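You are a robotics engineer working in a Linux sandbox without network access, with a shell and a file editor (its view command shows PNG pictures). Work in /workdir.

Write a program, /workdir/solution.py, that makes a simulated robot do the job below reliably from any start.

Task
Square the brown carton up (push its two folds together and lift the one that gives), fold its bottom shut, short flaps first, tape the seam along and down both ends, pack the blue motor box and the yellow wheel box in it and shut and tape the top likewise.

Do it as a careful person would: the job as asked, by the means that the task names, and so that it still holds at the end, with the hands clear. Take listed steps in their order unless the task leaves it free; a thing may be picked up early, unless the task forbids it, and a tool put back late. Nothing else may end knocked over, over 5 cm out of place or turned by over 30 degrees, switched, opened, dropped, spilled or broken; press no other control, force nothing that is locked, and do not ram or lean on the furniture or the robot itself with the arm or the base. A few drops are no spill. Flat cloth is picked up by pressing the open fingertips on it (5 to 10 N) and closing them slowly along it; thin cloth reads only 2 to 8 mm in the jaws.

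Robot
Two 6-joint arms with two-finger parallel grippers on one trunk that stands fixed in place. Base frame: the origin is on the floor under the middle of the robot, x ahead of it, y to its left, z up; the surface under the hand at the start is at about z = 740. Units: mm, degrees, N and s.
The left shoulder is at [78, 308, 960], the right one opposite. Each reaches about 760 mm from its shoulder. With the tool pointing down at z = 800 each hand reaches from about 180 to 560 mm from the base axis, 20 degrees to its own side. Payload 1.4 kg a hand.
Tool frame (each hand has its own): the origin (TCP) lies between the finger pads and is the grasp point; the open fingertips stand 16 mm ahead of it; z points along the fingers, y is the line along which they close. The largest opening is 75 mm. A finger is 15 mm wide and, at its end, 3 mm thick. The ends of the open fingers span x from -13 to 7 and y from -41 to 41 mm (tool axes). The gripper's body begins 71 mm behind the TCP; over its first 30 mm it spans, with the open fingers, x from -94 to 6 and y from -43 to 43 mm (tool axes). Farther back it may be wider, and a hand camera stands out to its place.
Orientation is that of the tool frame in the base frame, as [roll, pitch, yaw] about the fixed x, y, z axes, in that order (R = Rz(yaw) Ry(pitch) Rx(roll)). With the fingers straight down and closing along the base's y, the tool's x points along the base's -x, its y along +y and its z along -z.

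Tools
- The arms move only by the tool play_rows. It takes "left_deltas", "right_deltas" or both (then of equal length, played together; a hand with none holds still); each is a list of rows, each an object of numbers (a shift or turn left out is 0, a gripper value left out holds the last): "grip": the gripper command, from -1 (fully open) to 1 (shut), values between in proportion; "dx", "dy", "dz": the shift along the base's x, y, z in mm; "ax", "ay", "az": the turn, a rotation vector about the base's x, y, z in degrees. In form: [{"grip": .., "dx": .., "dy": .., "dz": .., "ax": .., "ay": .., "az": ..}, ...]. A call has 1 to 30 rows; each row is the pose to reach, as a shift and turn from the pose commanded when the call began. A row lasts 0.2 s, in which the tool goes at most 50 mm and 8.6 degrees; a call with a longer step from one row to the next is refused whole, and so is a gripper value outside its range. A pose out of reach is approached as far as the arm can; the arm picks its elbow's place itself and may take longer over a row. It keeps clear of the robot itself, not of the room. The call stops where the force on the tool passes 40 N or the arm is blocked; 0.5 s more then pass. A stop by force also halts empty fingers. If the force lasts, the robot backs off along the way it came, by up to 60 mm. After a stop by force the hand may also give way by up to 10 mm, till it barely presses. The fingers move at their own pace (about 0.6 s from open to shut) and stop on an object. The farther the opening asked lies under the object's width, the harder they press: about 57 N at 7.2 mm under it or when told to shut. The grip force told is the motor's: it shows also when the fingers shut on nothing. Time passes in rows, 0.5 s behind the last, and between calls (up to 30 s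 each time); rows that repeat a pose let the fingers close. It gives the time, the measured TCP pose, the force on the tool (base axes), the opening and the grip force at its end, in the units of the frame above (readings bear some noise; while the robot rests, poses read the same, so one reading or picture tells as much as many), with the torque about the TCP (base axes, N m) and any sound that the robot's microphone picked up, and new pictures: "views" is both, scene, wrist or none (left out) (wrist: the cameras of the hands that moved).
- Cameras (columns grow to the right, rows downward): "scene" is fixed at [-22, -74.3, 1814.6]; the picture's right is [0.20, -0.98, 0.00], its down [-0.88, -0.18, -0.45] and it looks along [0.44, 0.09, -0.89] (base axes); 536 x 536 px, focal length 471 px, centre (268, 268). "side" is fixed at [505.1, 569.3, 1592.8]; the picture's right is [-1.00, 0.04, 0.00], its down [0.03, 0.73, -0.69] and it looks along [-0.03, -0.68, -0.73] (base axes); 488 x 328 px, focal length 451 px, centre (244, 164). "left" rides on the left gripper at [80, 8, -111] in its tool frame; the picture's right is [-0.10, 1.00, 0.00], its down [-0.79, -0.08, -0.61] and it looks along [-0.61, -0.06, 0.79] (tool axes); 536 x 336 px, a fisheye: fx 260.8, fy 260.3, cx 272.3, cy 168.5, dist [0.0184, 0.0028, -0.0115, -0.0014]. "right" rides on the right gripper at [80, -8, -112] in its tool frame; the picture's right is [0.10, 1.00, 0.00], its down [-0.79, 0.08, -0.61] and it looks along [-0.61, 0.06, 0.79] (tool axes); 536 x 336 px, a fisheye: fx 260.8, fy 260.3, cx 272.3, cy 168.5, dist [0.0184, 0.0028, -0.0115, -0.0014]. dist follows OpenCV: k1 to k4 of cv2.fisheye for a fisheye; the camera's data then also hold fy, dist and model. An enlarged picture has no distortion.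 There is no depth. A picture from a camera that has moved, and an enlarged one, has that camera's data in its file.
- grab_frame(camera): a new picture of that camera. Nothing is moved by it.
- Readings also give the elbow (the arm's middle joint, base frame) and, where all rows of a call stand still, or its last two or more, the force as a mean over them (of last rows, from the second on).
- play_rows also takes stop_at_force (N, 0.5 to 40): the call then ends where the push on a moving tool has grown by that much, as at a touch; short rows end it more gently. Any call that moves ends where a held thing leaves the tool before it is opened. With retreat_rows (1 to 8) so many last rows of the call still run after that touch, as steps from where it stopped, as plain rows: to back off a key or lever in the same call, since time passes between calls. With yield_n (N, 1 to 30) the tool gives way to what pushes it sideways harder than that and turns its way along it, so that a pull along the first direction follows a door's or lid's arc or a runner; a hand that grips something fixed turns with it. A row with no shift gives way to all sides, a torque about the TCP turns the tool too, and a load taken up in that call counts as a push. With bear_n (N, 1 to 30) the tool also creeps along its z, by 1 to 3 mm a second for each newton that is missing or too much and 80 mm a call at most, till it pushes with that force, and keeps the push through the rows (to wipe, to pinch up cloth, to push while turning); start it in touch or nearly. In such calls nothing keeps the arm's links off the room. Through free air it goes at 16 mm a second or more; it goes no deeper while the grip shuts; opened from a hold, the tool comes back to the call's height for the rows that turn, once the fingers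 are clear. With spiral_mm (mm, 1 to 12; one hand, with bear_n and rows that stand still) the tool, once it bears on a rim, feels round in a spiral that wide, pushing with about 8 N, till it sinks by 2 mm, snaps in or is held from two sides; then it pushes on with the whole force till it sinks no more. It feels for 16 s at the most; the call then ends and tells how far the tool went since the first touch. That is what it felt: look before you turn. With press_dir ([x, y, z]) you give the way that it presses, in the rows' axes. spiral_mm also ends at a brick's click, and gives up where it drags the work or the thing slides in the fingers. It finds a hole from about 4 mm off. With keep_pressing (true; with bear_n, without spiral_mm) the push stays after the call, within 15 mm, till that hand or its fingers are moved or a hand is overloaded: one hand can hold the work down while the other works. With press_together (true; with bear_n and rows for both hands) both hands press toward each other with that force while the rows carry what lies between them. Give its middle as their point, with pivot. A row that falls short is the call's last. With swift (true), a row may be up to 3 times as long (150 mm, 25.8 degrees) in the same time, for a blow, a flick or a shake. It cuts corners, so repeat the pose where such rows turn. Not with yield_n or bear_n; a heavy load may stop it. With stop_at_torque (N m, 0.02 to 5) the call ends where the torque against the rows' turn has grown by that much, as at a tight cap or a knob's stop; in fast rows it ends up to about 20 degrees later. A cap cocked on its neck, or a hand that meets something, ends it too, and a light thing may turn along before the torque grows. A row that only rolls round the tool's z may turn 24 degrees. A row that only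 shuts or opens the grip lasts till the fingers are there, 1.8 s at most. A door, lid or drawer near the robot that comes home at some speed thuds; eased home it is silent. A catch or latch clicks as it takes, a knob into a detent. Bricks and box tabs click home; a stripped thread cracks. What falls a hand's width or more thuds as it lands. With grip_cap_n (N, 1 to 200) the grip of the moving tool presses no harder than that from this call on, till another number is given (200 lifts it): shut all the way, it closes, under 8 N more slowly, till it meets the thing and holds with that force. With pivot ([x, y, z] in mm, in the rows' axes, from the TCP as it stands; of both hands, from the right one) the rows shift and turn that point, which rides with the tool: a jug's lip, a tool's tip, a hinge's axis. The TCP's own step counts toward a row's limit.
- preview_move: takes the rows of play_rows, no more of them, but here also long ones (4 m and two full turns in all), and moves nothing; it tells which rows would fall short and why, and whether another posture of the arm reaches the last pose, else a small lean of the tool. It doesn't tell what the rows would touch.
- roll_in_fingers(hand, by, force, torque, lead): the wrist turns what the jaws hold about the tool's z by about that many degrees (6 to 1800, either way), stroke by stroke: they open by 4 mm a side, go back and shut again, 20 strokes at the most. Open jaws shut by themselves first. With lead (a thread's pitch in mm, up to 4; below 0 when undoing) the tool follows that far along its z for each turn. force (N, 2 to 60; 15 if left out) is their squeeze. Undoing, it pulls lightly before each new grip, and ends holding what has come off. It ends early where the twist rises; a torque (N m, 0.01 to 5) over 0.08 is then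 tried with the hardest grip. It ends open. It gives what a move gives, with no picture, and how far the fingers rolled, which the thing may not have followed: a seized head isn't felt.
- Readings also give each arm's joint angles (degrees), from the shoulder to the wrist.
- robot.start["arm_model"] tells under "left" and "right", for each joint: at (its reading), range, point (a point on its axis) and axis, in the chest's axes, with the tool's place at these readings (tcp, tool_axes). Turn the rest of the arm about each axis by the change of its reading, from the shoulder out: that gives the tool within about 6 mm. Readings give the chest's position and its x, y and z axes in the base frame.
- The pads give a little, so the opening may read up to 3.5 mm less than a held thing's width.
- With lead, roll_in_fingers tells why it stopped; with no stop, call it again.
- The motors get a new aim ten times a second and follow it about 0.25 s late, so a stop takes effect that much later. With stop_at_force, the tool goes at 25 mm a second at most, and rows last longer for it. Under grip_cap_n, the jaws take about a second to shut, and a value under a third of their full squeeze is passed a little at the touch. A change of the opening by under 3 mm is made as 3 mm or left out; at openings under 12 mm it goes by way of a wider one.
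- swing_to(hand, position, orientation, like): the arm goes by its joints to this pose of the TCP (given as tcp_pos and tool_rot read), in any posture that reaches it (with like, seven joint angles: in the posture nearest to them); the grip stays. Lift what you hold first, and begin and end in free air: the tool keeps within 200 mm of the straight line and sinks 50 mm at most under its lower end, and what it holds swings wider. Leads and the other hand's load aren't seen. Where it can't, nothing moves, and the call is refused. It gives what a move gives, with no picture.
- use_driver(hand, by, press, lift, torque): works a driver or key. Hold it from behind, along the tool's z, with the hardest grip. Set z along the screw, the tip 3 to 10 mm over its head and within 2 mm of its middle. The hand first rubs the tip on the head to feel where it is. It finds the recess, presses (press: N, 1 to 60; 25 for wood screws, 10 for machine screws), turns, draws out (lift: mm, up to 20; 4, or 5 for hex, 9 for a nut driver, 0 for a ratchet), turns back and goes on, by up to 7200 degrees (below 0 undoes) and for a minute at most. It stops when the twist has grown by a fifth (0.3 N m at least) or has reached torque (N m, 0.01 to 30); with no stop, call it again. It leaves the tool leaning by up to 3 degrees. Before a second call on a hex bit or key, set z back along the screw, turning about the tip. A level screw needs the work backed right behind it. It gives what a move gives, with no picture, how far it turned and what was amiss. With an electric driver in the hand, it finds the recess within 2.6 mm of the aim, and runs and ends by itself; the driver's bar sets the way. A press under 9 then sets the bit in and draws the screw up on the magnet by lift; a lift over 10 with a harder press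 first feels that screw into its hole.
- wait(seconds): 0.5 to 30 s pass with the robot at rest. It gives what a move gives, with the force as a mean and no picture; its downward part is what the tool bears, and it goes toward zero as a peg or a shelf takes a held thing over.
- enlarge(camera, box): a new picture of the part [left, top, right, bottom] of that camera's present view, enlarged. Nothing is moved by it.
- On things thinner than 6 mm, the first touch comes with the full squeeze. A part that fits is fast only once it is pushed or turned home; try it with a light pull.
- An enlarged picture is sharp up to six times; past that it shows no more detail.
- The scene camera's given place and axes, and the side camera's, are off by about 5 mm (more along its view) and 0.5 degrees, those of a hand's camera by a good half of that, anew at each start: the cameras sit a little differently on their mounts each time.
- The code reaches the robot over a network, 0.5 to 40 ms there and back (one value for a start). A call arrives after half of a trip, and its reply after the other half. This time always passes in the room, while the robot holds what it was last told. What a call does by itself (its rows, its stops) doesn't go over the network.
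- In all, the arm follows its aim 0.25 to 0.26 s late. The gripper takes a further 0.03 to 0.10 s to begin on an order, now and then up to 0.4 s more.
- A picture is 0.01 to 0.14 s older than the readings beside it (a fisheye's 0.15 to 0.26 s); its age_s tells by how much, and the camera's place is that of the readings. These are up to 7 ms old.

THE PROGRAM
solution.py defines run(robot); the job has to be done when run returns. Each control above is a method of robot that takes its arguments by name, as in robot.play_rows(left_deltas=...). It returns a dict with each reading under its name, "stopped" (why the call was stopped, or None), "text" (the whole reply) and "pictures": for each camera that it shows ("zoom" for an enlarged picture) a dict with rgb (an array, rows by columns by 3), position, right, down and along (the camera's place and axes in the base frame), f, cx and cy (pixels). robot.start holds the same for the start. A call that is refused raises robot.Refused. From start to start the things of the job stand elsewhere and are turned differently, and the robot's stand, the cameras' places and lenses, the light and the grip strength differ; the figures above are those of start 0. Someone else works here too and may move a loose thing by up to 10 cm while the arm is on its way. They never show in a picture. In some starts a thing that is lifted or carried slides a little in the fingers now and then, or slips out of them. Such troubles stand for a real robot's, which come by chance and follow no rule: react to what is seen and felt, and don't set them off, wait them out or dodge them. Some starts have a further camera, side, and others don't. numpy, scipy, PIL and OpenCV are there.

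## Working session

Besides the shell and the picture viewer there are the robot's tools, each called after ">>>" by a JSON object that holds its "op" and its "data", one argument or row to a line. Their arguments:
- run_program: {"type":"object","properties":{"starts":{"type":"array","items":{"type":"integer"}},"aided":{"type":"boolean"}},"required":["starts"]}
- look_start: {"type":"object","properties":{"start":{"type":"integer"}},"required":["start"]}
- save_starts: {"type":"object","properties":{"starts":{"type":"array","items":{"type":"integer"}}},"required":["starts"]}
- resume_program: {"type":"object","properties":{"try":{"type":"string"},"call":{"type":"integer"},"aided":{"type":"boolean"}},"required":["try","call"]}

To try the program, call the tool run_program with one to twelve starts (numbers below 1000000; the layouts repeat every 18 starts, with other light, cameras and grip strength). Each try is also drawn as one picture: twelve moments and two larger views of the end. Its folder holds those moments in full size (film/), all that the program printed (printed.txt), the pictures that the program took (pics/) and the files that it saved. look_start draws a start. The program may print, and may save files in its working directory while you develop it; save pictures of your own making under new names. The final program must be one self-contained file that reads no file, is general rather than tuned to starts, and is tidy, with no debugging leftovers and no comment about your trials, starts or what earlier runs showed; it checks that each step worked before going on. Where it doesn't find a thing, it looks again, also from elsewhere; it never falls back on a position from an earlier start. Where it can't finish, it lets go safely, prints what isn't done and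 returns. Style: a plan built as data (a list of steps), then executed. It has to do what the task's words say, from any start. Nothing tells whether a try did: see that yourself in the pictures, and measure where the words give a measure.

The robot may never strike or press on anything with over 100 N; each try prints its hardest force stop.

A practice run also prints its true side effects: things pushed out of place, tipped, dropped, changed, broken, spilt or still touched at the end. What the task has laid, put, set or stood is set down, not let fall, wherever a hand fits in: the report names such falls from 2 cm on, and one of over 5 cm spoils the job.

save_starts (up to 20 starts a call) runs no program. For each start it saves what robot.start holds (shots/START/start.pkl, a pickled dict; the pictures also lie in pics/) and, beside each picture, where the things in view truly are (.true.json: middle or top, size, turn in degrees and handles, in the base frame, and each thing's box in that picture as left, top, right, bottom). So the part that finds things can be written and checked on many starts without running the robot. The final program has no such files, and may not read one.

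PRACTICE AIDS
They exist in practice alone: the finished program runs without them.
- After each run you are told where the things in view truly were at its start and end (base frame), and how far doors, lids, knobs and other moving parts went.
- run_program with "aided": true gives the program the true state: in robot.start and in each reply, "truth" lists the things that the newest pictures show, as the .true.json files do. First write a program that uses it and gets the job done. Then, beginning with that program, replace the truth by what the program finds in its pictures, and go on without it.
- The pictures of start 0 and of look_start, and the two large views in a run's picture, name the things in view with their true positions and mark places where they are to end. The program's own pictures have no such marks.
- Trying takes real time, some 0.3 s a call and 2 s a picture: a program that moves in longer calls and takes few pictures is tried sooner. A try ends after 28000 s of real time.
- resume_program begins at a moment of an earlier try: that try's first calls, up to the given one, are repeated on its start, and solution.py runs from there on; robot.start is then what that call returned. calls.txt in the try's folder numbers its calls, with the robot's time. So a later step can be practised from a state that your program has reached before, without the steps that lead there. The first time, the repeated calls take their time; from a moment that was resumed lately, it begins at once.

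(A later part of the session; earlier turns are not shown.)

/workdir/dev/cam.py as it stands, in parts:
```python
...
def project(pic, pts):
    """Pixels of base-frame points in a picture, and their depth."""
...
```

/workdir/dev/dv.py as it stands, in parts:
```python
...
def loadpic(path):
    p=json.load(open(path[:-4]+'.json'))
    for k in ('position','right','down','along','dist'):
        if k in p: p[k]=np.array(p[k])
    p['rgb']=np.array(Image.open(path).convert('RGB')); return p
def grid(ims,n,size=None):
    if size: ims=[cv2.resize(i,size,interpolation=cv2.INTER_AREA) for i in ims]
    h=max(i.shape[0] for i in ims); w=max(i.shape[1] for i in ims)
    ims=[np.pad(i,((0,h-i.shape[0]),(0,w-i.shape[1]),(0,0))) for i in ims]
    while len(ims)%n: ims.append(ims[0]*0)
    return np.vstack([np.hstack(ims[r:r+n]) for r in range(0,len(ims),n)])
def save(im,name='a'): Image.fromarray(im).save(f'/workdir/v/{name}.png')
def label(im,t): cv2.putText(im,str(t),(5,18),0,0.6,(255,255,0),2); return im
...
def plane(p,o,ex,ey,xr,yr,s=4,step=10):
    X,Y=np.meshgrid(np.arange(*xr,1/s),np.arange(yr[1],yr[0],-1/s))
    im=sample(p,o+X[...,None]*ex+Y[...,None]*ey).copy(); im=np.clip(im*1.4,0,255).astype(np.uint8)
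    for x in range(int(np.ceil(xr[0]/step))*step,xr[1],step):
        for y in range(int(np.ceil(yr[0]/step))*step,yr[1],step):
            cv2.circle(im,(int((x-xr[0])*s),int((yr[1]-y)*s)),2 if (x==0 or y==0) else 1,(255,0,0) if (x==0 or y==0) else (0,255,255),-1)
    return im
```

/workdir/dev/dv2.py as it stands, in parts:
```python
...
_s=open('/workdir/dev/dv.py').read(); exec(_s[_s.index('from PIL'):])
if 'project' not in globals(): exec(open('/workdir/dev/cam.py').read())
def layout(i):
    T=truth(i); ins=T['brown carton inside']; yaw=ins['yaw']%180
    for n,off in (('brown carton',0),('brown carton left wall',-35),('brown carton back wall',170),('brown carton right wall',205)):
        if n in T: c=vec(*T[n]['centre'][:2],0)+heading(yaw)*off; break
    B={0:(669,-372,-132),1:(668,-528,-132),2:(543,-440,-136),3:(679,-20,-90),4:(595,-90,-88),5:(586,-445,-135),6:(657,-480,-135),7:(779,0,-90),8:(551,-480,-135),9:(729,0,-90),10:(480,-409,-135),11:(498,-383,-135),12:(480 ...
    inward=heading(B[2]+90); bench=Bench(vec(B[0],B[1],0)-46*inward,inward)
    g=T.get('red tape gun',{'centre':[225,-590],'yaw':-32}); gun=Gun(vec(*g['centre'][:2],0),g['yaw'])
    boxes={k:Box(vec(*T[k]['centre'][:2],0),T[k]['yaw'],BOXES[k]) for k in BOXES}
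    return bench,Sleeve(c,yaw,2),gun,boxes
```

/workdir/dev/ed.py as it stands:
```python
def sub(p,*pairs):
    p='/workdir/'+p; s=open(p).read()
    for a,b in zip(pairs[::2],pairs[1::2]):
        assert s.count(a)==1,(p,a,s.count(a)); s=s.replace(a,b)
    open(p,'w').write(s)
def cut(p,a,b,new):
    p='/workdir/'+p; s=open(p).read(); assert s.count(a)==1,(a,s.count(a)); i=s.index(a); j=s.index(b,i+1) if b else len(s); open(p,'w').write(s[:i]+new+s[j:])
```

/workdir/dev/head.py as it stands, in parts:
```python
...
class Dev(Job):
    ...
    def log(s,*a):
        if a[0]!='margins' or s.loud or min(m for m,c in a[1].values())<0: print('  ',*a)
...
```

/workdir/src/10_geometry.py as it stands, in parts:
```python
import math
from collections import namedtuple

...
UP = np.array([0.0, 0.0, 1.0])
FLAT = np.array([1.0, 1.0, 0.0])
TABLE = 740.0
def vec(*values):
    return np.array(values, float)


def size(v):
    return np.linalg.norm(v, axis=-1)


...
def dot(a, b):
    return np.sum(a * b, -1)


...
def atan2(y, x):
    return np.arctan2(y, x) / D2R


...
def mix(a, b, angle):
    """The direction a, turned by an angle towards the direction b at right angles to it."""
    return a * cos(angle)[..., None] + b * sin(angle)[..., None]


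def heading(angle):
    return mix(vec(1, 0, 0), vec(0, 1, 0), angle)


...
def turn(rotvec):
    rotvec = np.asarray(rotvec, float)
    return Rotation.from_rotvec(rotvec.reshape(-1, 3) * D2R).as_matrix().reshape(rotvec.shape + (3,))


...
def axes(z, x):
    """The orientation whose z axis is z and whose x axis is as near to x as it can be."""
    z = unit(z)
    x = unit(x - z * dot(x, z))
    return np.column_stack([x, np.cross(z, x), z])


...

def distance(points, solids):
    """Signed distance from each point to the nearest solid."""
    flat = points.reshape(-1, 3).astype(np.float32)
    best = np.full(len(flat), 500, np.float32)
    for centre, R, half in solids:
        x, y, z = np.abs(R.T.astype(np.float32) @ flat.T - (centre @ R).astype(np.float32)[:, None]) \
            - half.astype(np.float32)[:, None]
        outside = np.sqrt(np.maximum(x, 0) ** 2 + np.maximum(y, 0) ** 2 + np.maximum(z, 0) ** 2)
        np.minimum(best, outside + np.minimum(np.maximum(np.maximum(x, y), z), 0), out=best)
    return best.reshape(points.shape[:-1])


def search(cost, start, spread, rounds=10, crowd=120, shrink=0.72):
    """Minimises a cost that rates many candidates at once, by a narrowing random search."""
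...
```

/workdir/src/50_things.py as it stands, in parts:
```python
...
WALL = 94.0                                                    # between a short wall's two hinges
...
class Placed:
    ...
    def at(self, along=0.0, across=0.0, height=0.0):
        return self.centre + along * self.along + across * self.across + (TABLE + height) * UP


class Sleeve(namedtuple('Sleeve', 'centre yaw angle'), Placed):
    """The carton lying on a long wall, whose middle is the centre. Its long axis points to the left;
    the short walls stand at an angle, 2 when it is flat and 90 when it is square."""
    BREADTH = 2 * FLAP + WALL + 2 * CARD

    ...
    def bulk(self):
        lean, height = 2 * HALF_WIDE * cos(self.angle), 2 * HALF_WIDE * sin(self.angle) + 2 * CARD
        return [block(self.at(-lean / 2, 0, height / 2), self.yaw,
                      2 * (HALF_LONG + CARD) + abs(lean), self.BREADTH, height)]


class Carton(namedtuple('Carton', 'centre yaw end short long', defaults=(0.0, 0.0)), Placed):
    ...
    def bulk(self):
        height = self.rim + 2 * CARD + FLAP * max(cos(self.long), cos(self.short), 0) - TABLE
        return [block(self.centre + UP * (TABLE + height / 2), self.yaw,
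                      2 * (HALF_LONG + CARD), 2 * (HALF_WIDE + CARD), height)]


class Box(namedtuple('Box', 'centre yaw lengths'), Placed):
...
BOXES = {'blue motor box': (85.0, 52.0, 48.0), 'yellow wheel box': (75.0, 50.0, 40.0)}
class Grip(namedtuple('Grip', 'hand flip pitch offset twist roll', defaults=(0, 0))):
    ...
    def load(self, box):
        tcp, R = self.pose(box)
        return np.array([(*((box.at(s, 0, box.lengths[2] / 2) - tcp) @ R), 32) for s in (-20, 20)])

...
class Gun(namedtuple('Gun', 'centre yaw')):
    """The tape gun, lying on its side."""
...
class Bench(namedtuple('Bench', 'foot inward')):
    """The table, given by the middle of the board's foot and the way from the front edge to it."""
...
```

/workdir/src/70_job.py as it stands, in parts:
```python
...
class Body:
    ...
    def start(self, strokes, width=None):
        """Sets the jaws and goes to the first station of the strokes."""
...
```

View /workdir/v/a.png

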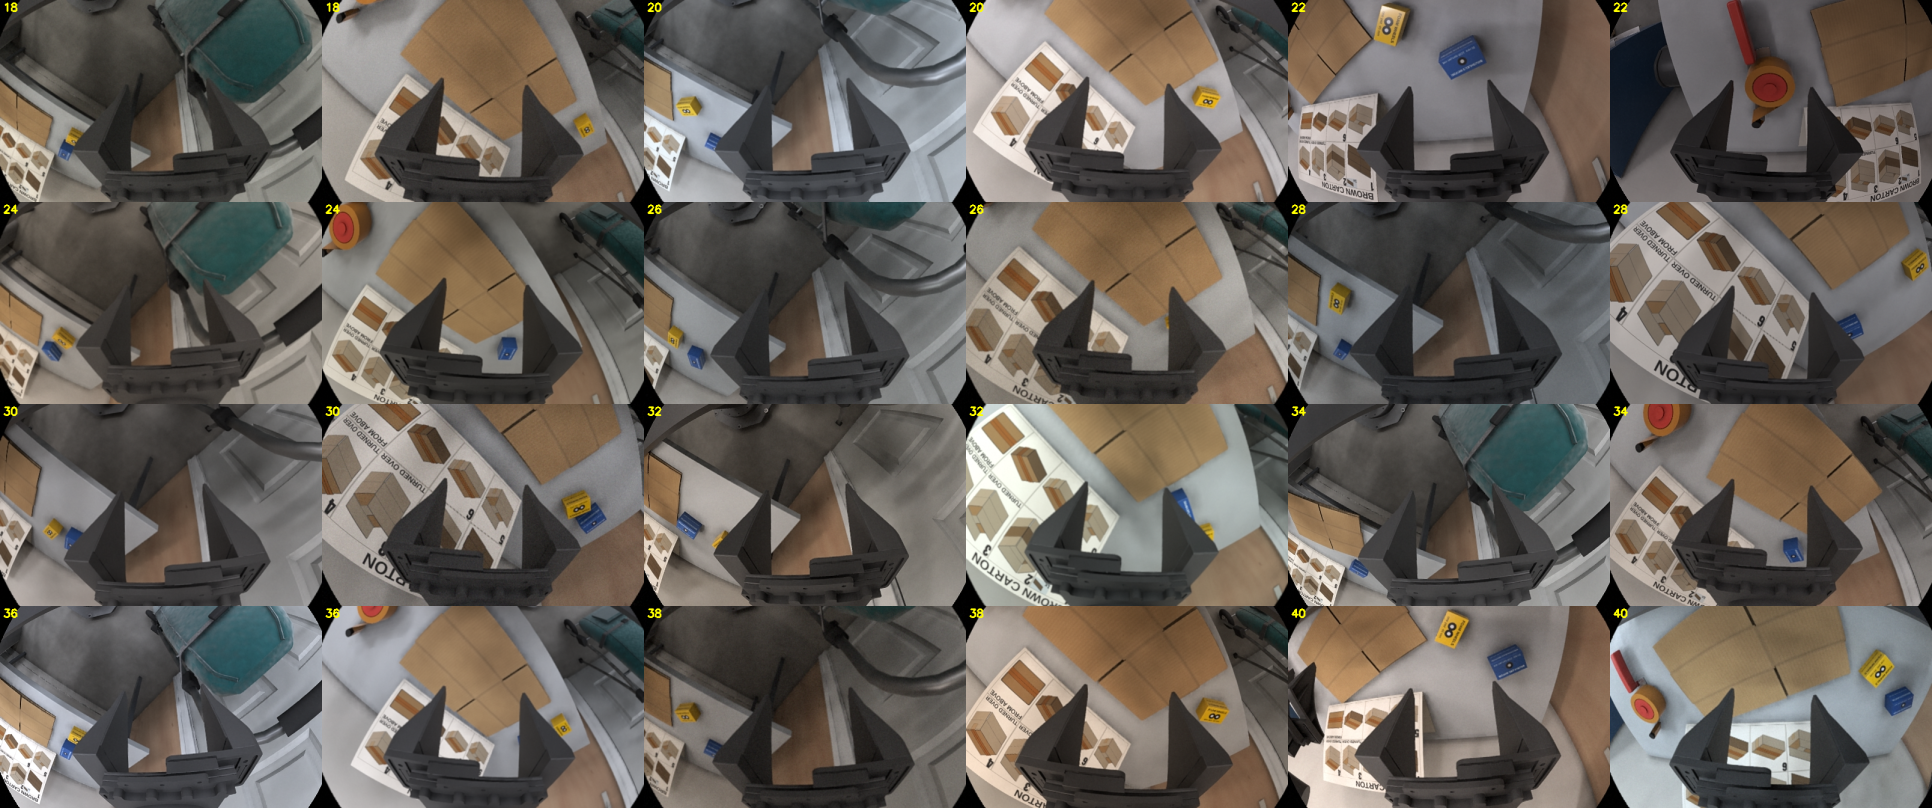

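```bash
cd /workdir && cat > /tmp/a.py <<'E'
exec(open('/workdir/dev/dv2.py').read())
ims=[]
for f in sorted(glob.glob('runs/058_start0/pics/*scene.png'))[5:]:
    p=loadpic(f); c=project(p,vec(488,-84,850))[0].astype(int); im=np.pad(p['rgb'],((120,120),(120,120),(0,0)))[c[1]:c[1]+240,c[0]:c[0]+240]
    ims.append(label(cv2.resize(im,(300,300)),f[-13:-10]))
print(len(ims)); save(grid(ims[:24],6))
E
python3 /tmp/a.py
```

```text
24
```

View /workdir/v/a.png

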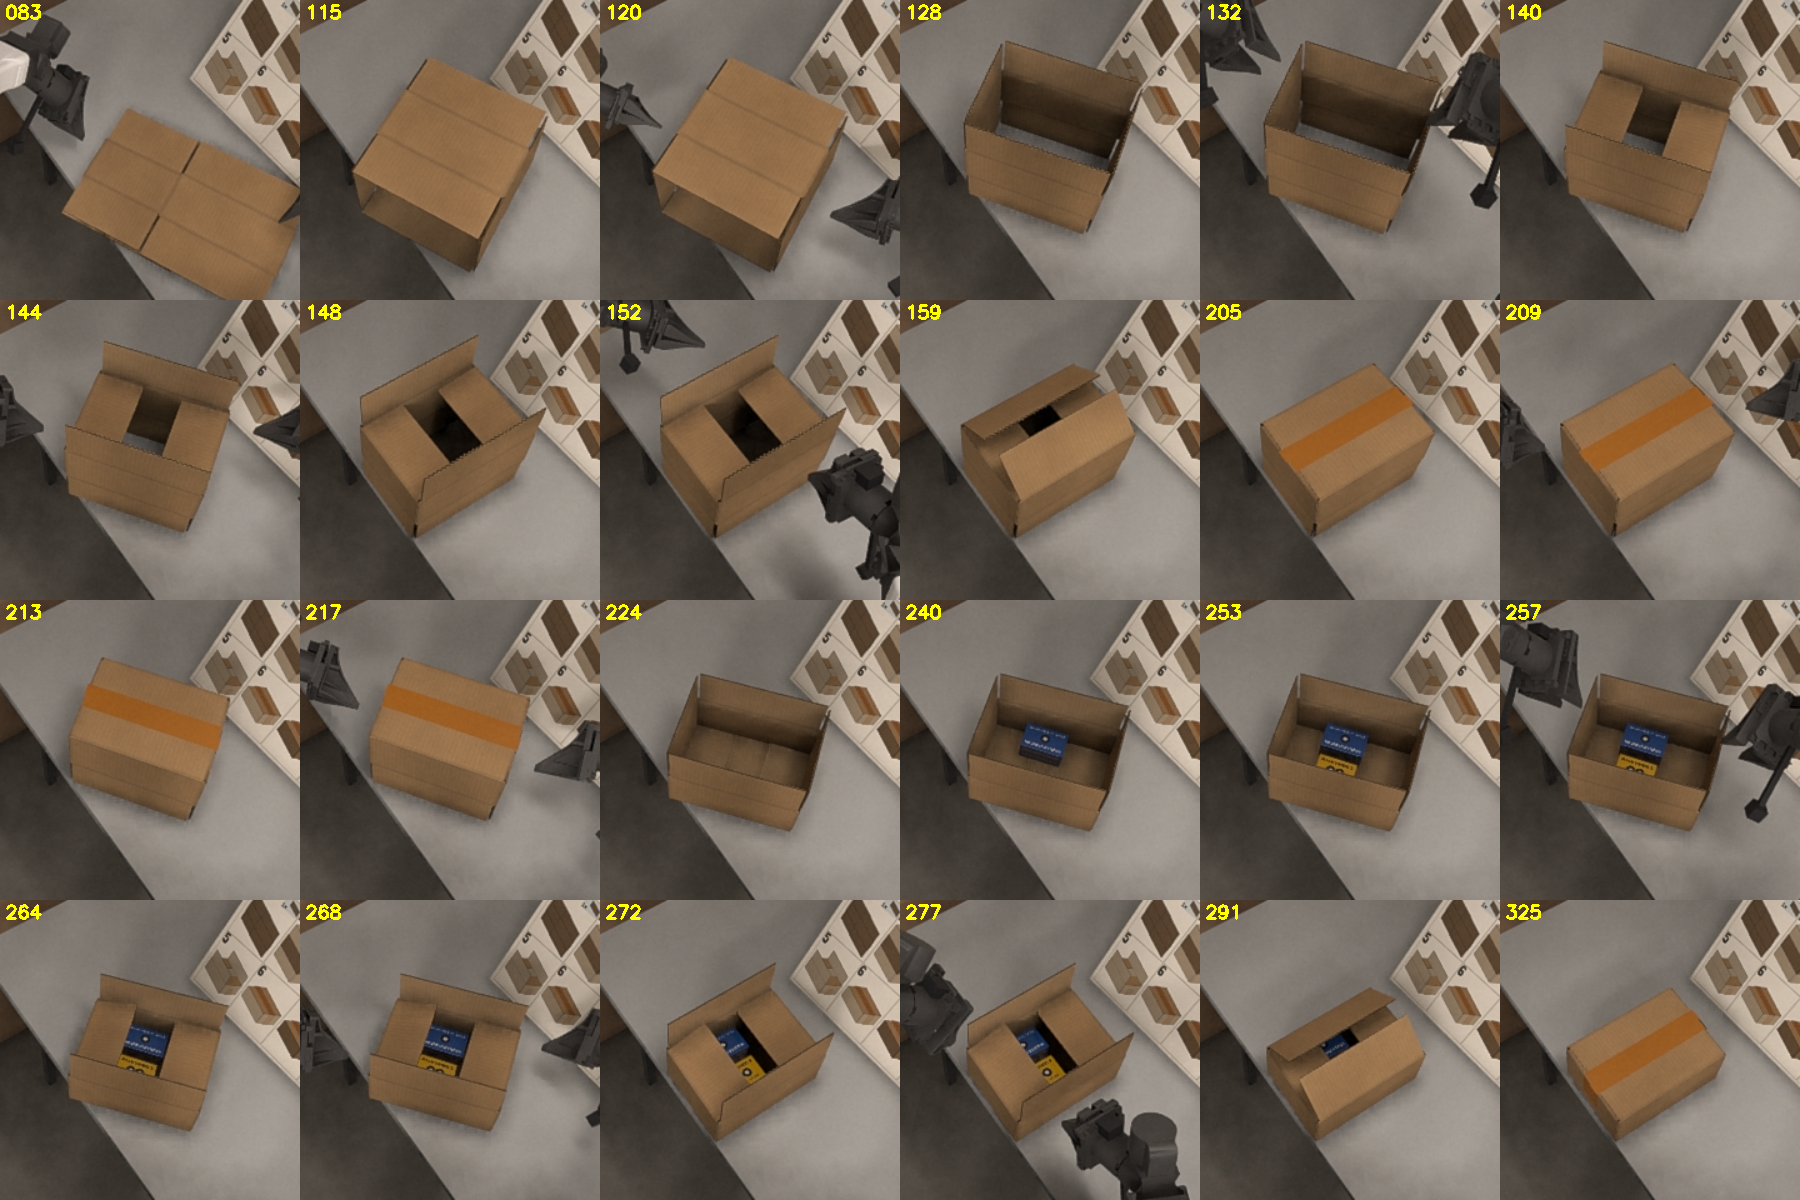

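```bash
cd /workdir && cat > /tmp/a.py <<'E'
exec(open('/workdir/dev/dv2.py').read())
ims=[]
for n in ('205','213','224','272','325'):
    p=loadpic(f'runs/058_start0/pics/{n}_scene.png'); c=project(p,vec(488,-84,850))[0].astype(int); im=np.pad(p['rgb'],((90,90),(90,90),(0,0)))[c[1]:c[1]+180,c[0]:c[0]+180]
    ims.append(label(cv2.resize(np.clip(im*1.4,0,255).astype(np.uint8),(540,540),interpolation=cv2.INTER_CUBIC),n))
print([os.path.basename(f) for f in sorted(glob.glob('runs/058_start0/pics/*.png'))][30:])
print(os.listdir('runs/058_start0/film'))
save(grid(ims,3))
E
python3 /tmp/a.py
```

```text
['213_scene.png', '217_scene.png', '224_scene.png', '227_right.png', '240_scene.png', '243_right.png', '253_scene.png', '257_scene.png', '264_scene.png', '268_scene.png', '272_scene.png', '277_scene.png', '291_scene.png', '294_right.png', '323_right.png', '325_scene.png', '328_right.png', '334_right.png']
['08_627s.png', '05_338s.png', '10_762s.png', '04_236s.png', '07_527s.png', '06_461s.png', '00_0s.png', '09_683s.png', '01_50s.png', '03_162s.png', '02_102s.png', '11_894s.png']
```

View /workdir/v/a.png

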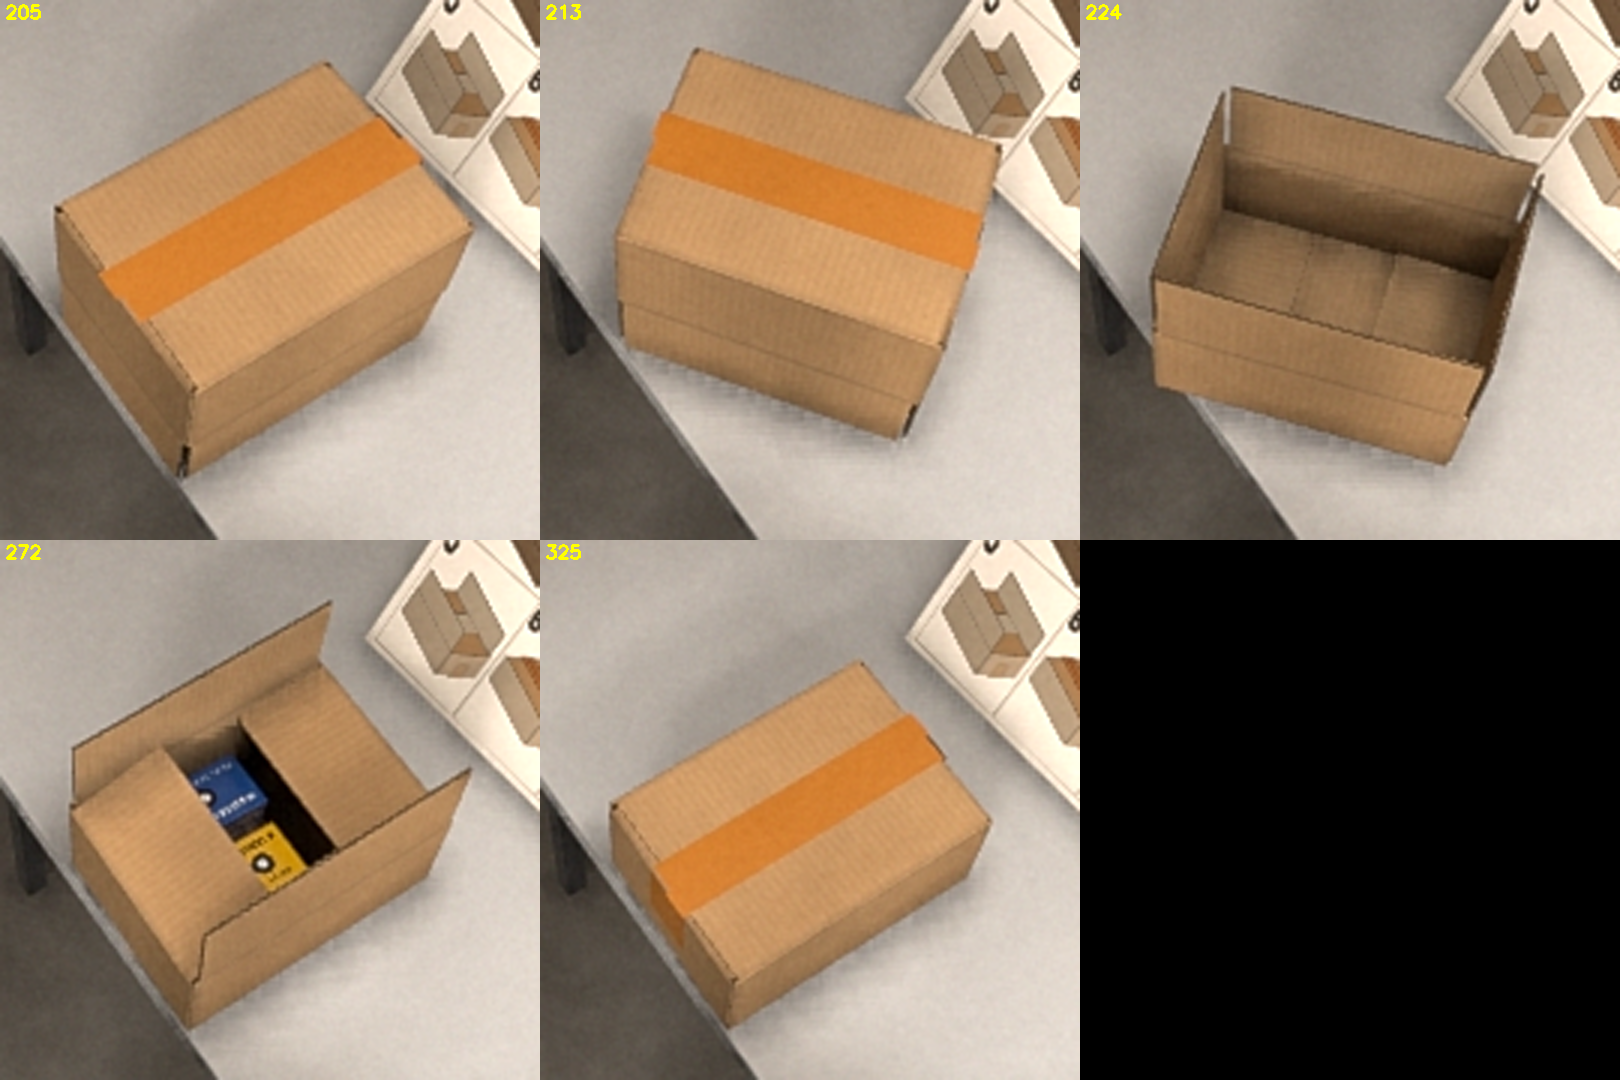

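```bash
cd /workdir
cat > src/55_sight.py <<'E'
# -------------------------------------------------------------------------------------------- sight

# Range of hues, and the strength of colour at which a paint begins.
PAINTS = {'card': (-72, -38, 0.2), 'tape': (-71, -45, 0.58), 'gun': (-71, 15, 0.5), 'red': (-30, 15, 0.5),
          'yellow': (-105, -70, 0.3), 'blue': (100, 160, 0.28)}


def project(camera, points):
    """Pixels of points in a camera's picture."""
    x, y, z = (dot(points - camera['position'], np.asarray(camera[axis])) for axis in ('right', 'down', 'along'))
    scale = 1 / np.maximum(z, 1e-3)
    if camera.get('model') == 'fisheye':
        off = np.hypot(x, y) + 1e-9
        angle = np.minimum(np.arctan2(off, z), 1.45)
        scale = angle * np.polyval([*camera['dist'][::-1], 1], angle ** 2) / off
    return np.stack([camera['cx'] + camera['f'] * x * scale,
                     camera['cy'] + camera.get('fy', camera['f']) * y * scale], -1) - 0.5


def draw(canvas, pixels, value=1):
    """Fills the convex outline of some pixels."""
    cv2.fillConvexPoly(canvas, cv2.convexHull((np.clip(pixels, -5000, 5000) * 16).astype(np.int32)), value, shift=4)


class Picture:
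    """A camera's picture as hue and strength of colour, with the convex parts that hide some of it."""

    def __init__(self, camera, screens):
        self.camera, self.screens = camera, screens
        rgb = cv2.GaussianBlur(camera['rgb'].astype(np.float32), (0, 0), 0.6)
        light = np.log(rgb + 2)
        tint = light[..., [0, 2]] - light[..., 1:2]
        grey = (np.abs(tint).max(-1) < 0.16) & (rgb[..., 1] > 50) & (rgb.max(-1) < 250)
        if grey.any():
            tint -= np.median(tint[grey], 0)
        self.layers = np.dstack([tint, rgb.max(-1)])

    def sample(self, points):
        pixels = project(self.camera, points).astype(np.float32)
        return cv2.remap(self.layers, pixels[..., 0], pixels[..., 1], cv2.INTER_LINEAR)


def painted(layers, paint):
    """How surely each pixel has a paint, from 0 to 1."""
    low, high, least = PAINTS[paint]
    hue = atan2(layers[..., 1], layers[..., 0])
    return np.clip((size(layers[..., :2]) / least - 0.6) / 0.8, 0, 1) * (hue > low) * (hue < high) * (layers[..., 2] > 22)


Match = namedtuple('Match', 'thing score seen share')


class View:
    """The part of a picture around a point, as evidence for a paint: 1 where it is, -1 where it is not,
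    and 0 where that cannot be seen."""
    PIXELS = 200

    def __init__(self, picture, centre, span, paint):
        eye, n = picture.camera['position'], self.PIXELS
        R = axes(centre - eye, picture.camera['right'])
        self.camera = dict(position=eye, right=R[:, 0], down=R[:, 1], along=R[:, 2], cx=n / 2, cy=n / 2,
                           f=n * max(size(centre - eye) / span, 0.4))
        steps = (np.arange(n) + 0.5 - n / 2) / self.camera['f']
        self.layers = picture.sample(eye + R[:, 2] + steps[None, :, None] * R[:, 0] + steps[:, None, None] * R[:, 1])
        self.paint = painted(self.layers, paint)
        self.open = (1 - self.cover(picture.screens)) * (self.layers[..., 2] > 45)
        self.evidence = (self.paint - (1 - self.paint) * self.open).astype(np.float32)

    def cover(self, parts):
        canvas = np.zeros((self.PIXELS, self.PIXELS), np.uint8)
        for part in parts:
            if dot(part - self.camera['position'], self.camera['along']).min() > 5:
                draw(canvas, project(self.camera, part))
        return canvas

    def scores(self, parts, pivot, moves):
        """The evidence under a shape for each of some shifts and turns of it."""
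        points = (np.vstack(parts) - pivot) @ turn(-moves[:, 2:] * UP) + pivot + (moves * FLAT)[:, None]
        cuts = np.cumsum([len(part) for part in parts])[:-1]
        scores = []
        for pixels in project(self.camera, points):
            canvas = np.zeros((self.PIXELS, self.PIXELS), np.uint8)
            for part in np.split(pixels, cuts):
                draw(canvas, part)
            scores.append(cv2.mean(self.evidence, canvas)[0] * cv2.countNonZero(canvas))
        return np.array(scores)

    def rate(self, thing):
        """How well a thing fits: the share of it that can be seen, and the share of that with its paint."""
        cover = self.cover(thing.parts()) > 0
        evidence = self.evidence[cover]
        seen = np.abs(evidence).sum() + 1e-6
        return Match(thing, evidence.sum(), seen / max(cover.sum(), 1), (1 + evidence.sum() / seen) / 2)

    def fit(self, thing, spread=(12, 12, 4), starts=((0, 0, 0),), rounds=11):
        parts = thing.parts()
        x, y, yaw = search(lambda moves: -self.scores(parts, thing.centre, moves), starts, vec(*spread),
                           rounds, crowd=50, shrink=0.72)
        return self.rate(thing._replace(centre=thing.centre + vec(x, y, 0), yaw=thing.yaw + yaw))


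E
python3 - <<'E'
exec(open('/workdir/dev/ed.py').read())
sub('src/10_geometry.py','def distance(points, solids):','''def corners(solid):
    return solid.centre + (np.array(list(itertools.product((-1, 1), repeat=3))) * solid.half) @ solid.axes.T


def distance(points, solids):''','import math\n','import itertools\nimport math\n')
sub('src/50_things.py','''(TABLE + height) * UP

''','''(TABLE + height) * UP

    def parts(self):
        """The thing's shape as it is seen, as lists of points with convex outlines."""
        return [corners(solid) for solid in self.bulk()]

''')
E
cat > /tmp/a.py <<'E'
exec(open('/workdir/dev/dv2.py').read())
ims=[]
for i,c in ((27,'scene'),(45,'scene'),(39,'scene'),(70,'scene')):
    p=start(i)['pictures'][c]; b=layout(i)[0]
    upv=mix(UP,b.inward,20); left=np.cross(UP,b.inward)
    ims.append(plane(p,b.foot+UP*740,-left,upv,(-280,280),(-60,340),s=1.6,step=50))
save(grid(ims,2))
E
python3 /tmp/a.py; grep -h -o '"name": "leaflet"[^}]*}' runs/05*/truth.jsonl shots/*/pics/*.true.json | sort | uniq -c | head
```

```text
      1 "name": "leaflet", "centre": [445.0, -444.0, 873.0], "size": [420.0, 193.0, 265.0], "yaw": -135.0, "tilt": 0, "foot_top_z": [740.0, 1005.0], "box": [-17, -1, 278, 297]}
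      1 "name": "leaflet", "centre": [445.0, -444.0, 873.0], "size": [420.0, 193.0, 265.0], "yaw": -135.0, "tilt": 0, "foot_top_z": [740.0, 1005.0], "box": [-24, 167, 85, 357]}
      1 "name": "leaflet", "centre": [445.0, -444.0, 873.0], "size": [420.0, 193.0, 265.0], "yaw": -135.0, "tilt": 0, "foot_top_z": [740.0, 1005.0], "box": [0, 0, 247, 292]}
      1 "name": "leaflet", "centre": [445.0, -444.0, 873.0], "size": [420.0, 193.0, 265.0], "yaw": -135.0, "tilt": 0, "foot_top_z": [740.0, 1005.0], "box": [314, 128, 438, 328]}
      1 "name": "leaflet", "centre": [445.0, -445.0, 873.0], "size": [420.0, 193.0, 265.0], "yaw": -135.0, "tilt": 0, "foot_top_z": [740.0, 1005.0], "box": [-19, -22, 291, 279]}
      1 "name": "leaflet", "centre": [445.0, -445.0, 873.0], "size": [420.0, 193.0, 265.0], "yaw": -135.0, "tilt": 0, "foot_top_z": [740.0, 1005.0], "box": [-23, 150, 85, 345]}
      1 "name": "leaflet", "centre": [445.0, -445.0, 873.0], "size": [420.0, 193.0, 265.0], "yaw": -135.0, "tilt": 0, "foot_top_z": [740.0, 1005.0], "box": [-24, 161, 86, 354]}
      1 "name": "leaflet", "centre": [445.0, -445.0, 873.0], "size": [420.0, 193.0, 265.0], "yaw": -135.0, "tilt": 0, "foot_top_z": [740.0, 1005.0], "box": [-24, 163, 84, 354]}
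      1 "name": "leaflet", "centre": [445.0, -445.0, 873.0], "size": [420.0, 193.0, 265.0], "yaw": -135.0, "tilt": 0, "foot_top_z": [740.0, 1005.0], "box": [-24, 163, 85, 354]}
      1 "name": "leaflet", "centre": [445.0, -445.0, 873.0], "size": [420.0, 193.0, 265.0], "yaw": -135.0, "tilt": 0, "foot_top_z": [740.0, 1005.0], "box": [-24, 163, 88, 355]}Traceback (most recent call last):
  File "/tmp/a.py", line 6, in <module>
    ims.append(plane(p,b.foot+UP*740,-left,upv,(-280,280),(-60,340),s=1.6,step=50))
               ~~~~~^^^^^^^^^^^^^^^^^^^^^^^^^^^^^^^^^^^^^^^^^^^^^^^^^^^^^^^^^^^^^^
  File "<string>", line 34, in plane
NameError: name 'sample' is not defined
```

View /workdir/v/a.png

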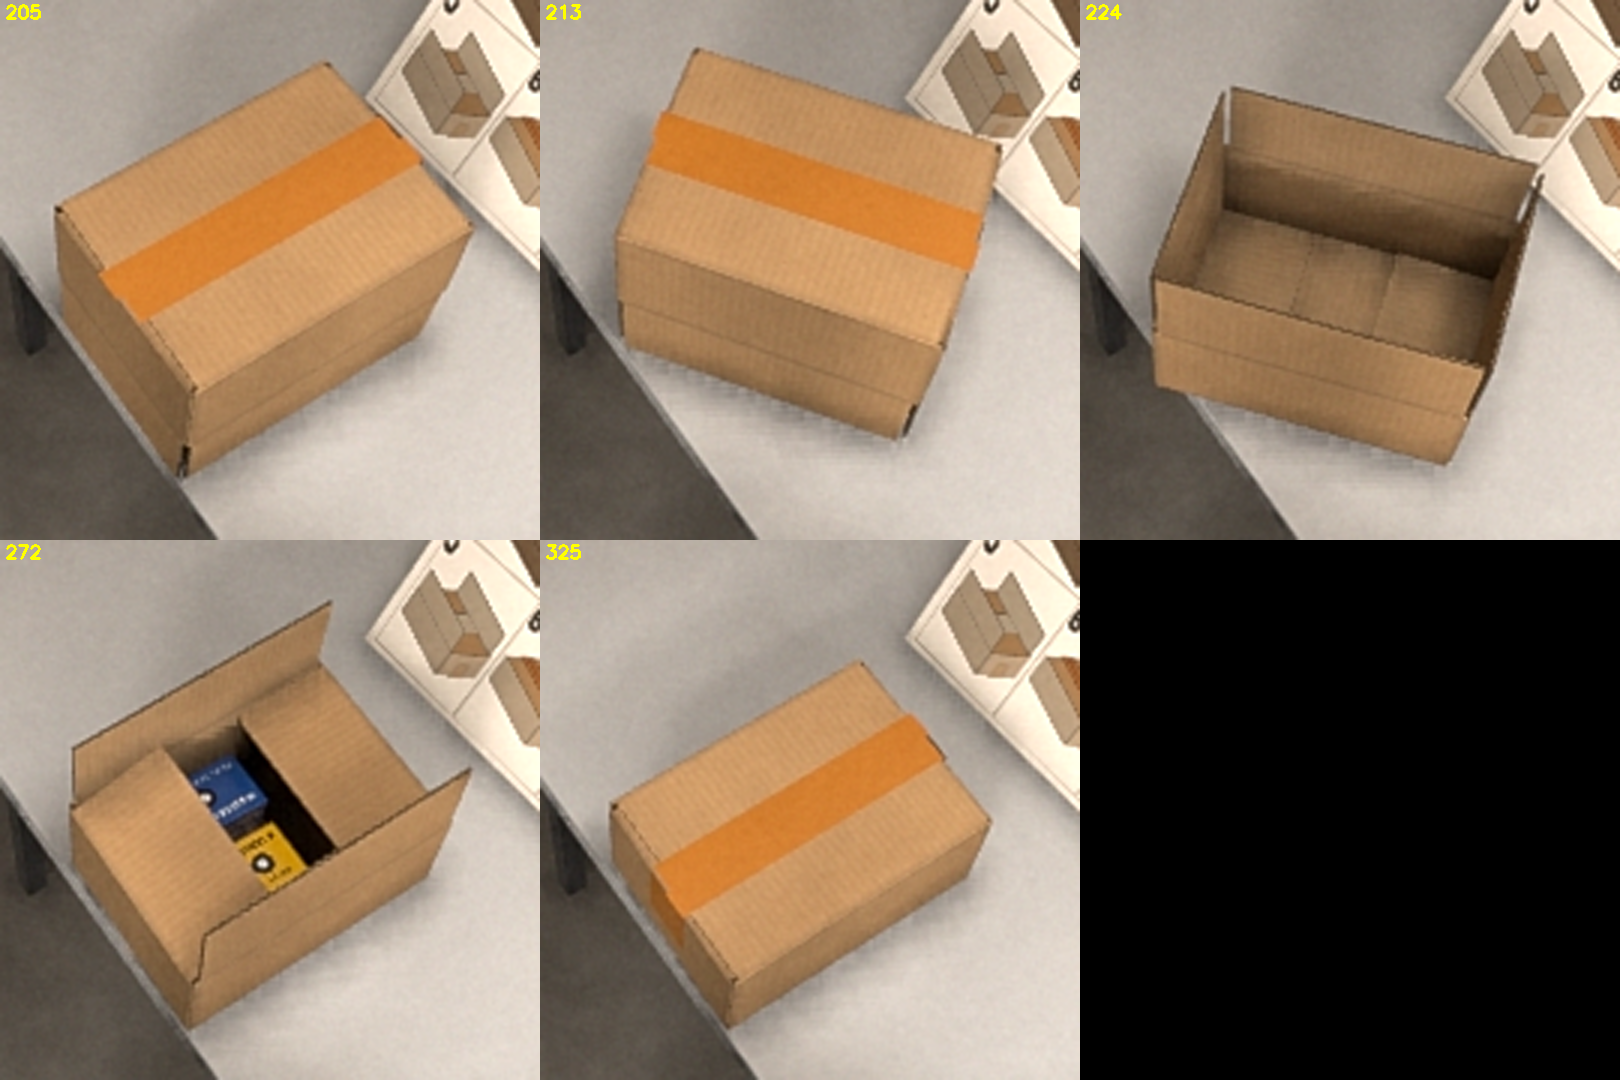

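```bash
cd /workdir && python3 - <<'E'
exec(open('/workdir/dev/ed.py').read())
sub('dev/dv2.py',"if 'project' not in globals(): exec(open('/workdir/dev/cam.py').read())","exec(open('/workdir/dev/cam.py').read().replace('project(','proj('))")
E
for d in runs/058* runs/057*; do echo $d $(grep -h -o '"name": "leaflet"[^}]*tilt' $d/truth.jsonl | head -1); done; grep -l leaflet shots/*/pics/*.true.json | head -3
cat > /tmp/a.py <<'E'
exec(open('/workdir/dev/dv2.py').read())
ims=[]
for i,c in ((4,'scene'),(4,'side'),(86,'side'),(104,'scene')):
    p=start(i)['pictures'][c]; b=layout(i)[0]
    left=np.cross(UP,b.inward)
    ims.append(plane(p,b.foot+UP*740,-left,b.inward,(-280,280),(-130,130),s=1.6,step=50))
save(grid(ims,2))
E
python3 /tmp/a.py
```

```text
runs/058_start0 "name": "leaflet", "centre": [669.0, -372.0, 873.0], "size": [420.0, 193.0, 265.0], "yaw": -132.0, "tilt
runs/058_start1 "name": "leaflet", "centre": [668.0, -462.0, 873.0], "size": [420.0, 193.0, 265.0], "yaw": -135.0, "tilt
runs/058_start14 "name": "leaflet", "centre": [445.0, -445.0, 873.0], "size": [420.0, 193.0, 265.0], "yaw": -135.0, "tilt
runs/058_start4 "name": "leaflet", "centre": [595.0, -90.0, 873.0], "size": [420.0, 193.0, 265.0], "yaw": -88.0, "tilt
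runs/057_start9 "name": "leaflet", "centre": [729.0, 0.0, 873.0], "size": [420.0, 193.0, 265.0], "yaw": -90.0, "tilt
shots/10/pics/000_left.true.json
shots/10/pics/000_right.true.json
shots/10/pics/000_scene.true.json
```

View /workdir/v/a.png

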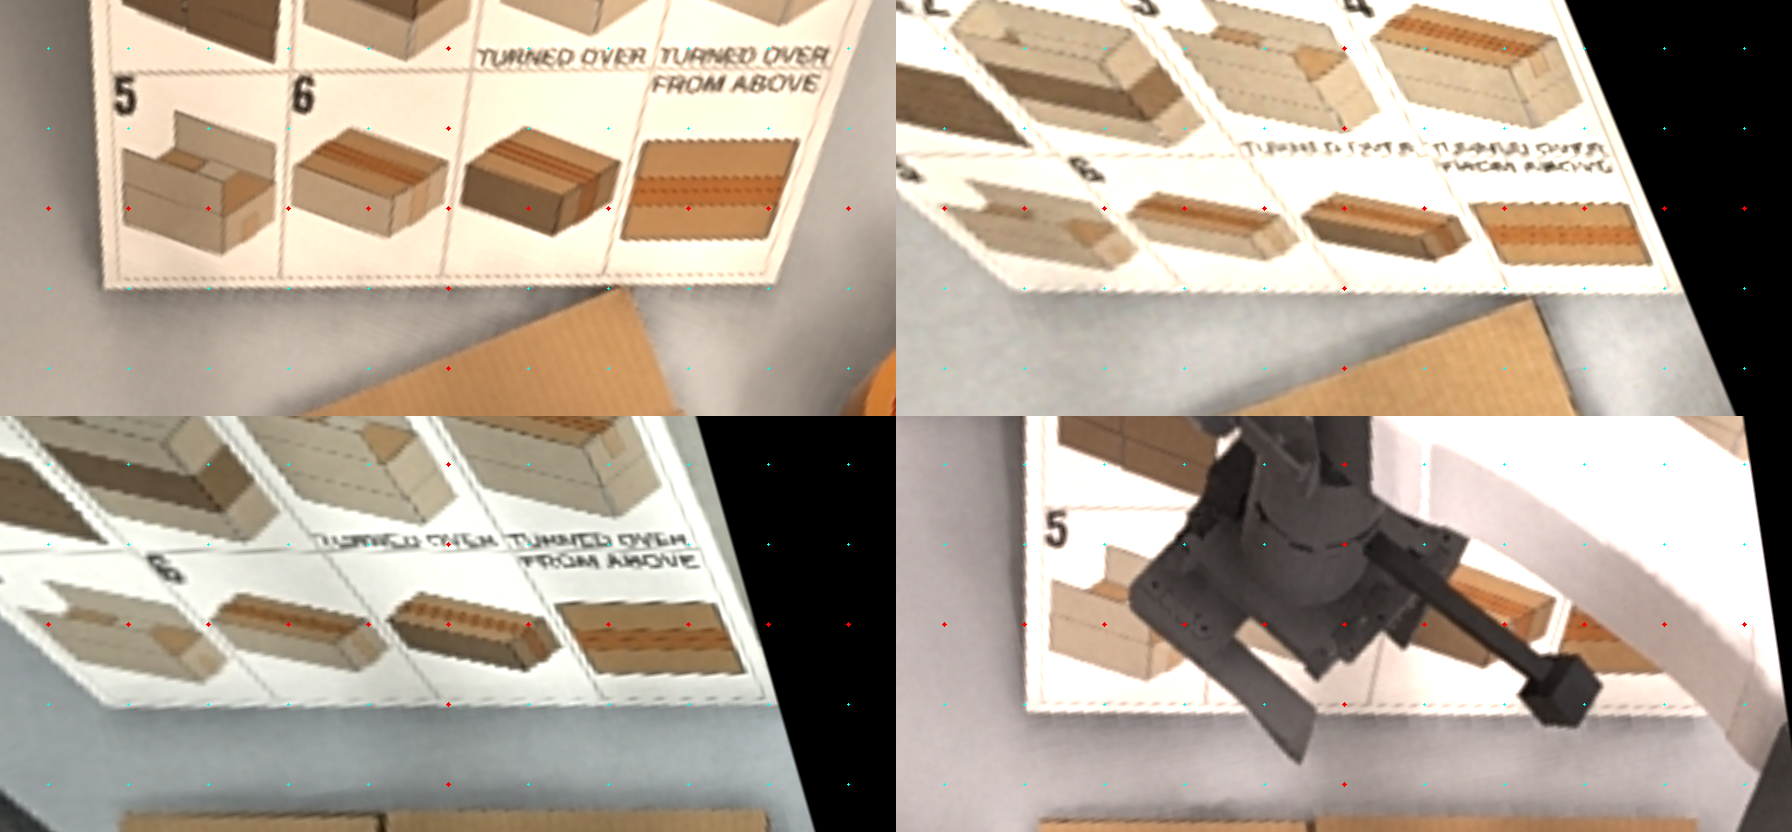

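```bash
cd /workdir && python3 - <<'E'
import json,glob
L={}
for i in range(108):
    for f in glob.glob(f'shots/{i}/pics/*.true.json'):
        for t in json.load(open(f))['things']: L.setdefault(i%18,{})[t['name']]=t
for k in range(18):
    print(k,[(L[k][n]['centre'][:2],L[k][n]['yaw']) if n in L[k] else None for n in ('leaflet','red tape gun','blue motor box','yellow wheel box')])
print(set(n for k in L for n in L[k]))
json.dump(L,open('dev/truths.json','w'))
E
```

```text
0 [([669.0, -372.0], -132.0), ([183.0, -499.0], -27.0), ([668.0, -21.0], -43.0), ([592.0, 81.0], -133.0)]
1 [([668.0, -462.0], -135.0), ([302.0, -644.0], -45.0), ([625.0, -92.0], -8.0), ([694.0, 45.0], 60.0)]
2 [([543.0, -440.0], -136.0), ([110.0, -522.0], -55.0), ([653.0, -31.0], 40.0), ([446.0, -22.0], 86.0)]
3 [([664.0, 1.0], -88.0), ([401.0, -357.0], 24.0), ([518.0, 289.0], 74.0), ([270.0, 397.0], 15.0)]
4 [([595.0, -90.0], -88.0), ([371.0, -413.0], 11.0), ([407.0, 360.0], -66.0), ([312.0, 227.0], -31.0)]
5 [([586.0, -445.0], -135.0), ([147.0, -495.0], -35.0), ([675.0, 42.0], 145.0), ([694.0, -146.0], -107.0)]
6 [([657.0, -515.0], -135.0), ([218.0, -566.0], -35.0), ([684.0, -140.0], -2.0), ([595.0, -11.0], -154.0)]
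7 [None, ([499.0, -362.0], 10.0), ([584.0, 368.0], -155.0), ([373.0, 344.0], -115.0)]
8 [([551.0, -480.0], -135.0), ([112.0, -530.0], -35.0), ([642.0, -71.0], -25.0), ([535.0, -119.0], -45.0)]
9 [None, ([454.0, -346.0], 10.0), ([545.0, 365.0], -132.0), ([311.0, 380.0], 75.0)]
10 [([480.0, -409.0], -135.0), ([41.0, -460.0], -35.0), ([629.0, -71.0], -54.0), ([393.0, 88.0], 136.0)]
11 [([498.0, -383.0], -135.0), ([31.0, -442.0], -47.0), ([506.0, 4.0], -145.0), ([434.0, 81.0], -8.0)]
12 [([480.0, -409.0], -135.0), ([41.0, -460.0], -35.0), ([595.0, 54.0], -35.0), ([549.0, -30.0], -58.0)]
13 [([697.0, 55.0], -90.0), ([480.0, -366.0], 34.0), ([336.0, 425.0], 148.0), ([579.0, 337.0], -21.0)]
14 [([445.0, -445.0], -135.0), ([6.0, -495.0], -35.0), ([461.0, -76.0], 36.0), ([556.0, 36.0], 117.0)]
15 [([621.0, -409.0], -135.0), ([183.0, -460.0], -35.0), ([746.0, -37.0], -169.0), ([548.0, 137.0], 106.0)]
16 [([657.0, -445.0], -135.0), ([248.0, -452.0], -18.0), ([709.0, -88.0], 30.0), ([697.0, 84.0], -89.0)]
17 [None, ([545.0, -336.0], -3.0), ([532.0, 264.0], -93.0), ([556.0, 453.0], -66.0)]
{'brown carton inside', 'brown carton right wall', 'blue motor box', 'brown carton left top flap', 'brown carton back top flap', 'brown carton front bottom flap', 'red tape gun', 'brown carton right bottom flap', 'brown carton right top flap', 'brown carton back wall', 'leaflet', 'yellow wheel box', 'brown carton front top flap', 'brown carton', 'brown carton left bottom flap', 'brown carton left wall', 'brown carton back bottom flap'}
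```

```bash
cd /workdir && python3 - <<'E'
exec(open('/workdir/dev/ed.py').read())
cut('dev/dv2.py','def layout(i):',None,'''TRUTHS=json.load(open('/workdir/dev/truths.json'))
def truth(i): return TRUTHS[str(i%18)]
def layout(i):
    T=truth(i); ins=T['brown carton inside']; yaw=ins['yaw']%180
    for n,off in (('brown carton',0),('brown carton left wall',-35),('brown carton back wall',170),('brown carton right wall',205)):
        if n in T: c=vec(*T[n]['centre'][:2],0)+heading(yaw)*off; break
    B={7:(779,0,-90),9:(729,0,-90),17:(705,20,-90)}.get(i%18) or (*T['leaflet']['centre'][:2],T['leaflet']['yaw'])
    inward=heading(B[2]+90); bench=Bench(vec(B[0],B[1],0)-96*inward,inward)
    g=T['red tape gun']; gun=Gun(vec(*g['centre'][:2],0),g['yaw'])
    boxes={k:Box(vec(*T[k]['centre'][:2],0),T[k]['yaw'],BOXES[k]) for k in BOXES}
    return bench,Sleeve(c,yaw,2),gun,boxes
''')
E
cat > /tmp/a.py <<'E'
exec(open('/workdir/dev/dv2.py').read())
ims=[]
for i,c in ((45,'scene'),(75,'scene'),(73,'scene')):
    p=start(i)['pictures'][c]; b=layout(i)[0]
    left=np.cross(UP,b.inward)
    ims.append(plane(p,b.foot+UP*740,-left,mix(UP,b.inward,27),(-250,250),(-20,330),s=1.25,step=50))
for i,c in ((45,'scene'),(36,'scene'),(32,'scene'),(54,'scene'),(79,'scene'),(37,'scene')):
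    p=start(i)['pictures'][c]; b=layout(i)[0]
    left=np.cross(UP,b.inward)
    ims.append(plane(p,b.foot+UP*740,-left,b.inward,(-700,700),(-500,400),s=0.446,step=100))
save(grid(ims,3))
E
python3 /tmp/a.py && echo ok
```

```text
ok
```

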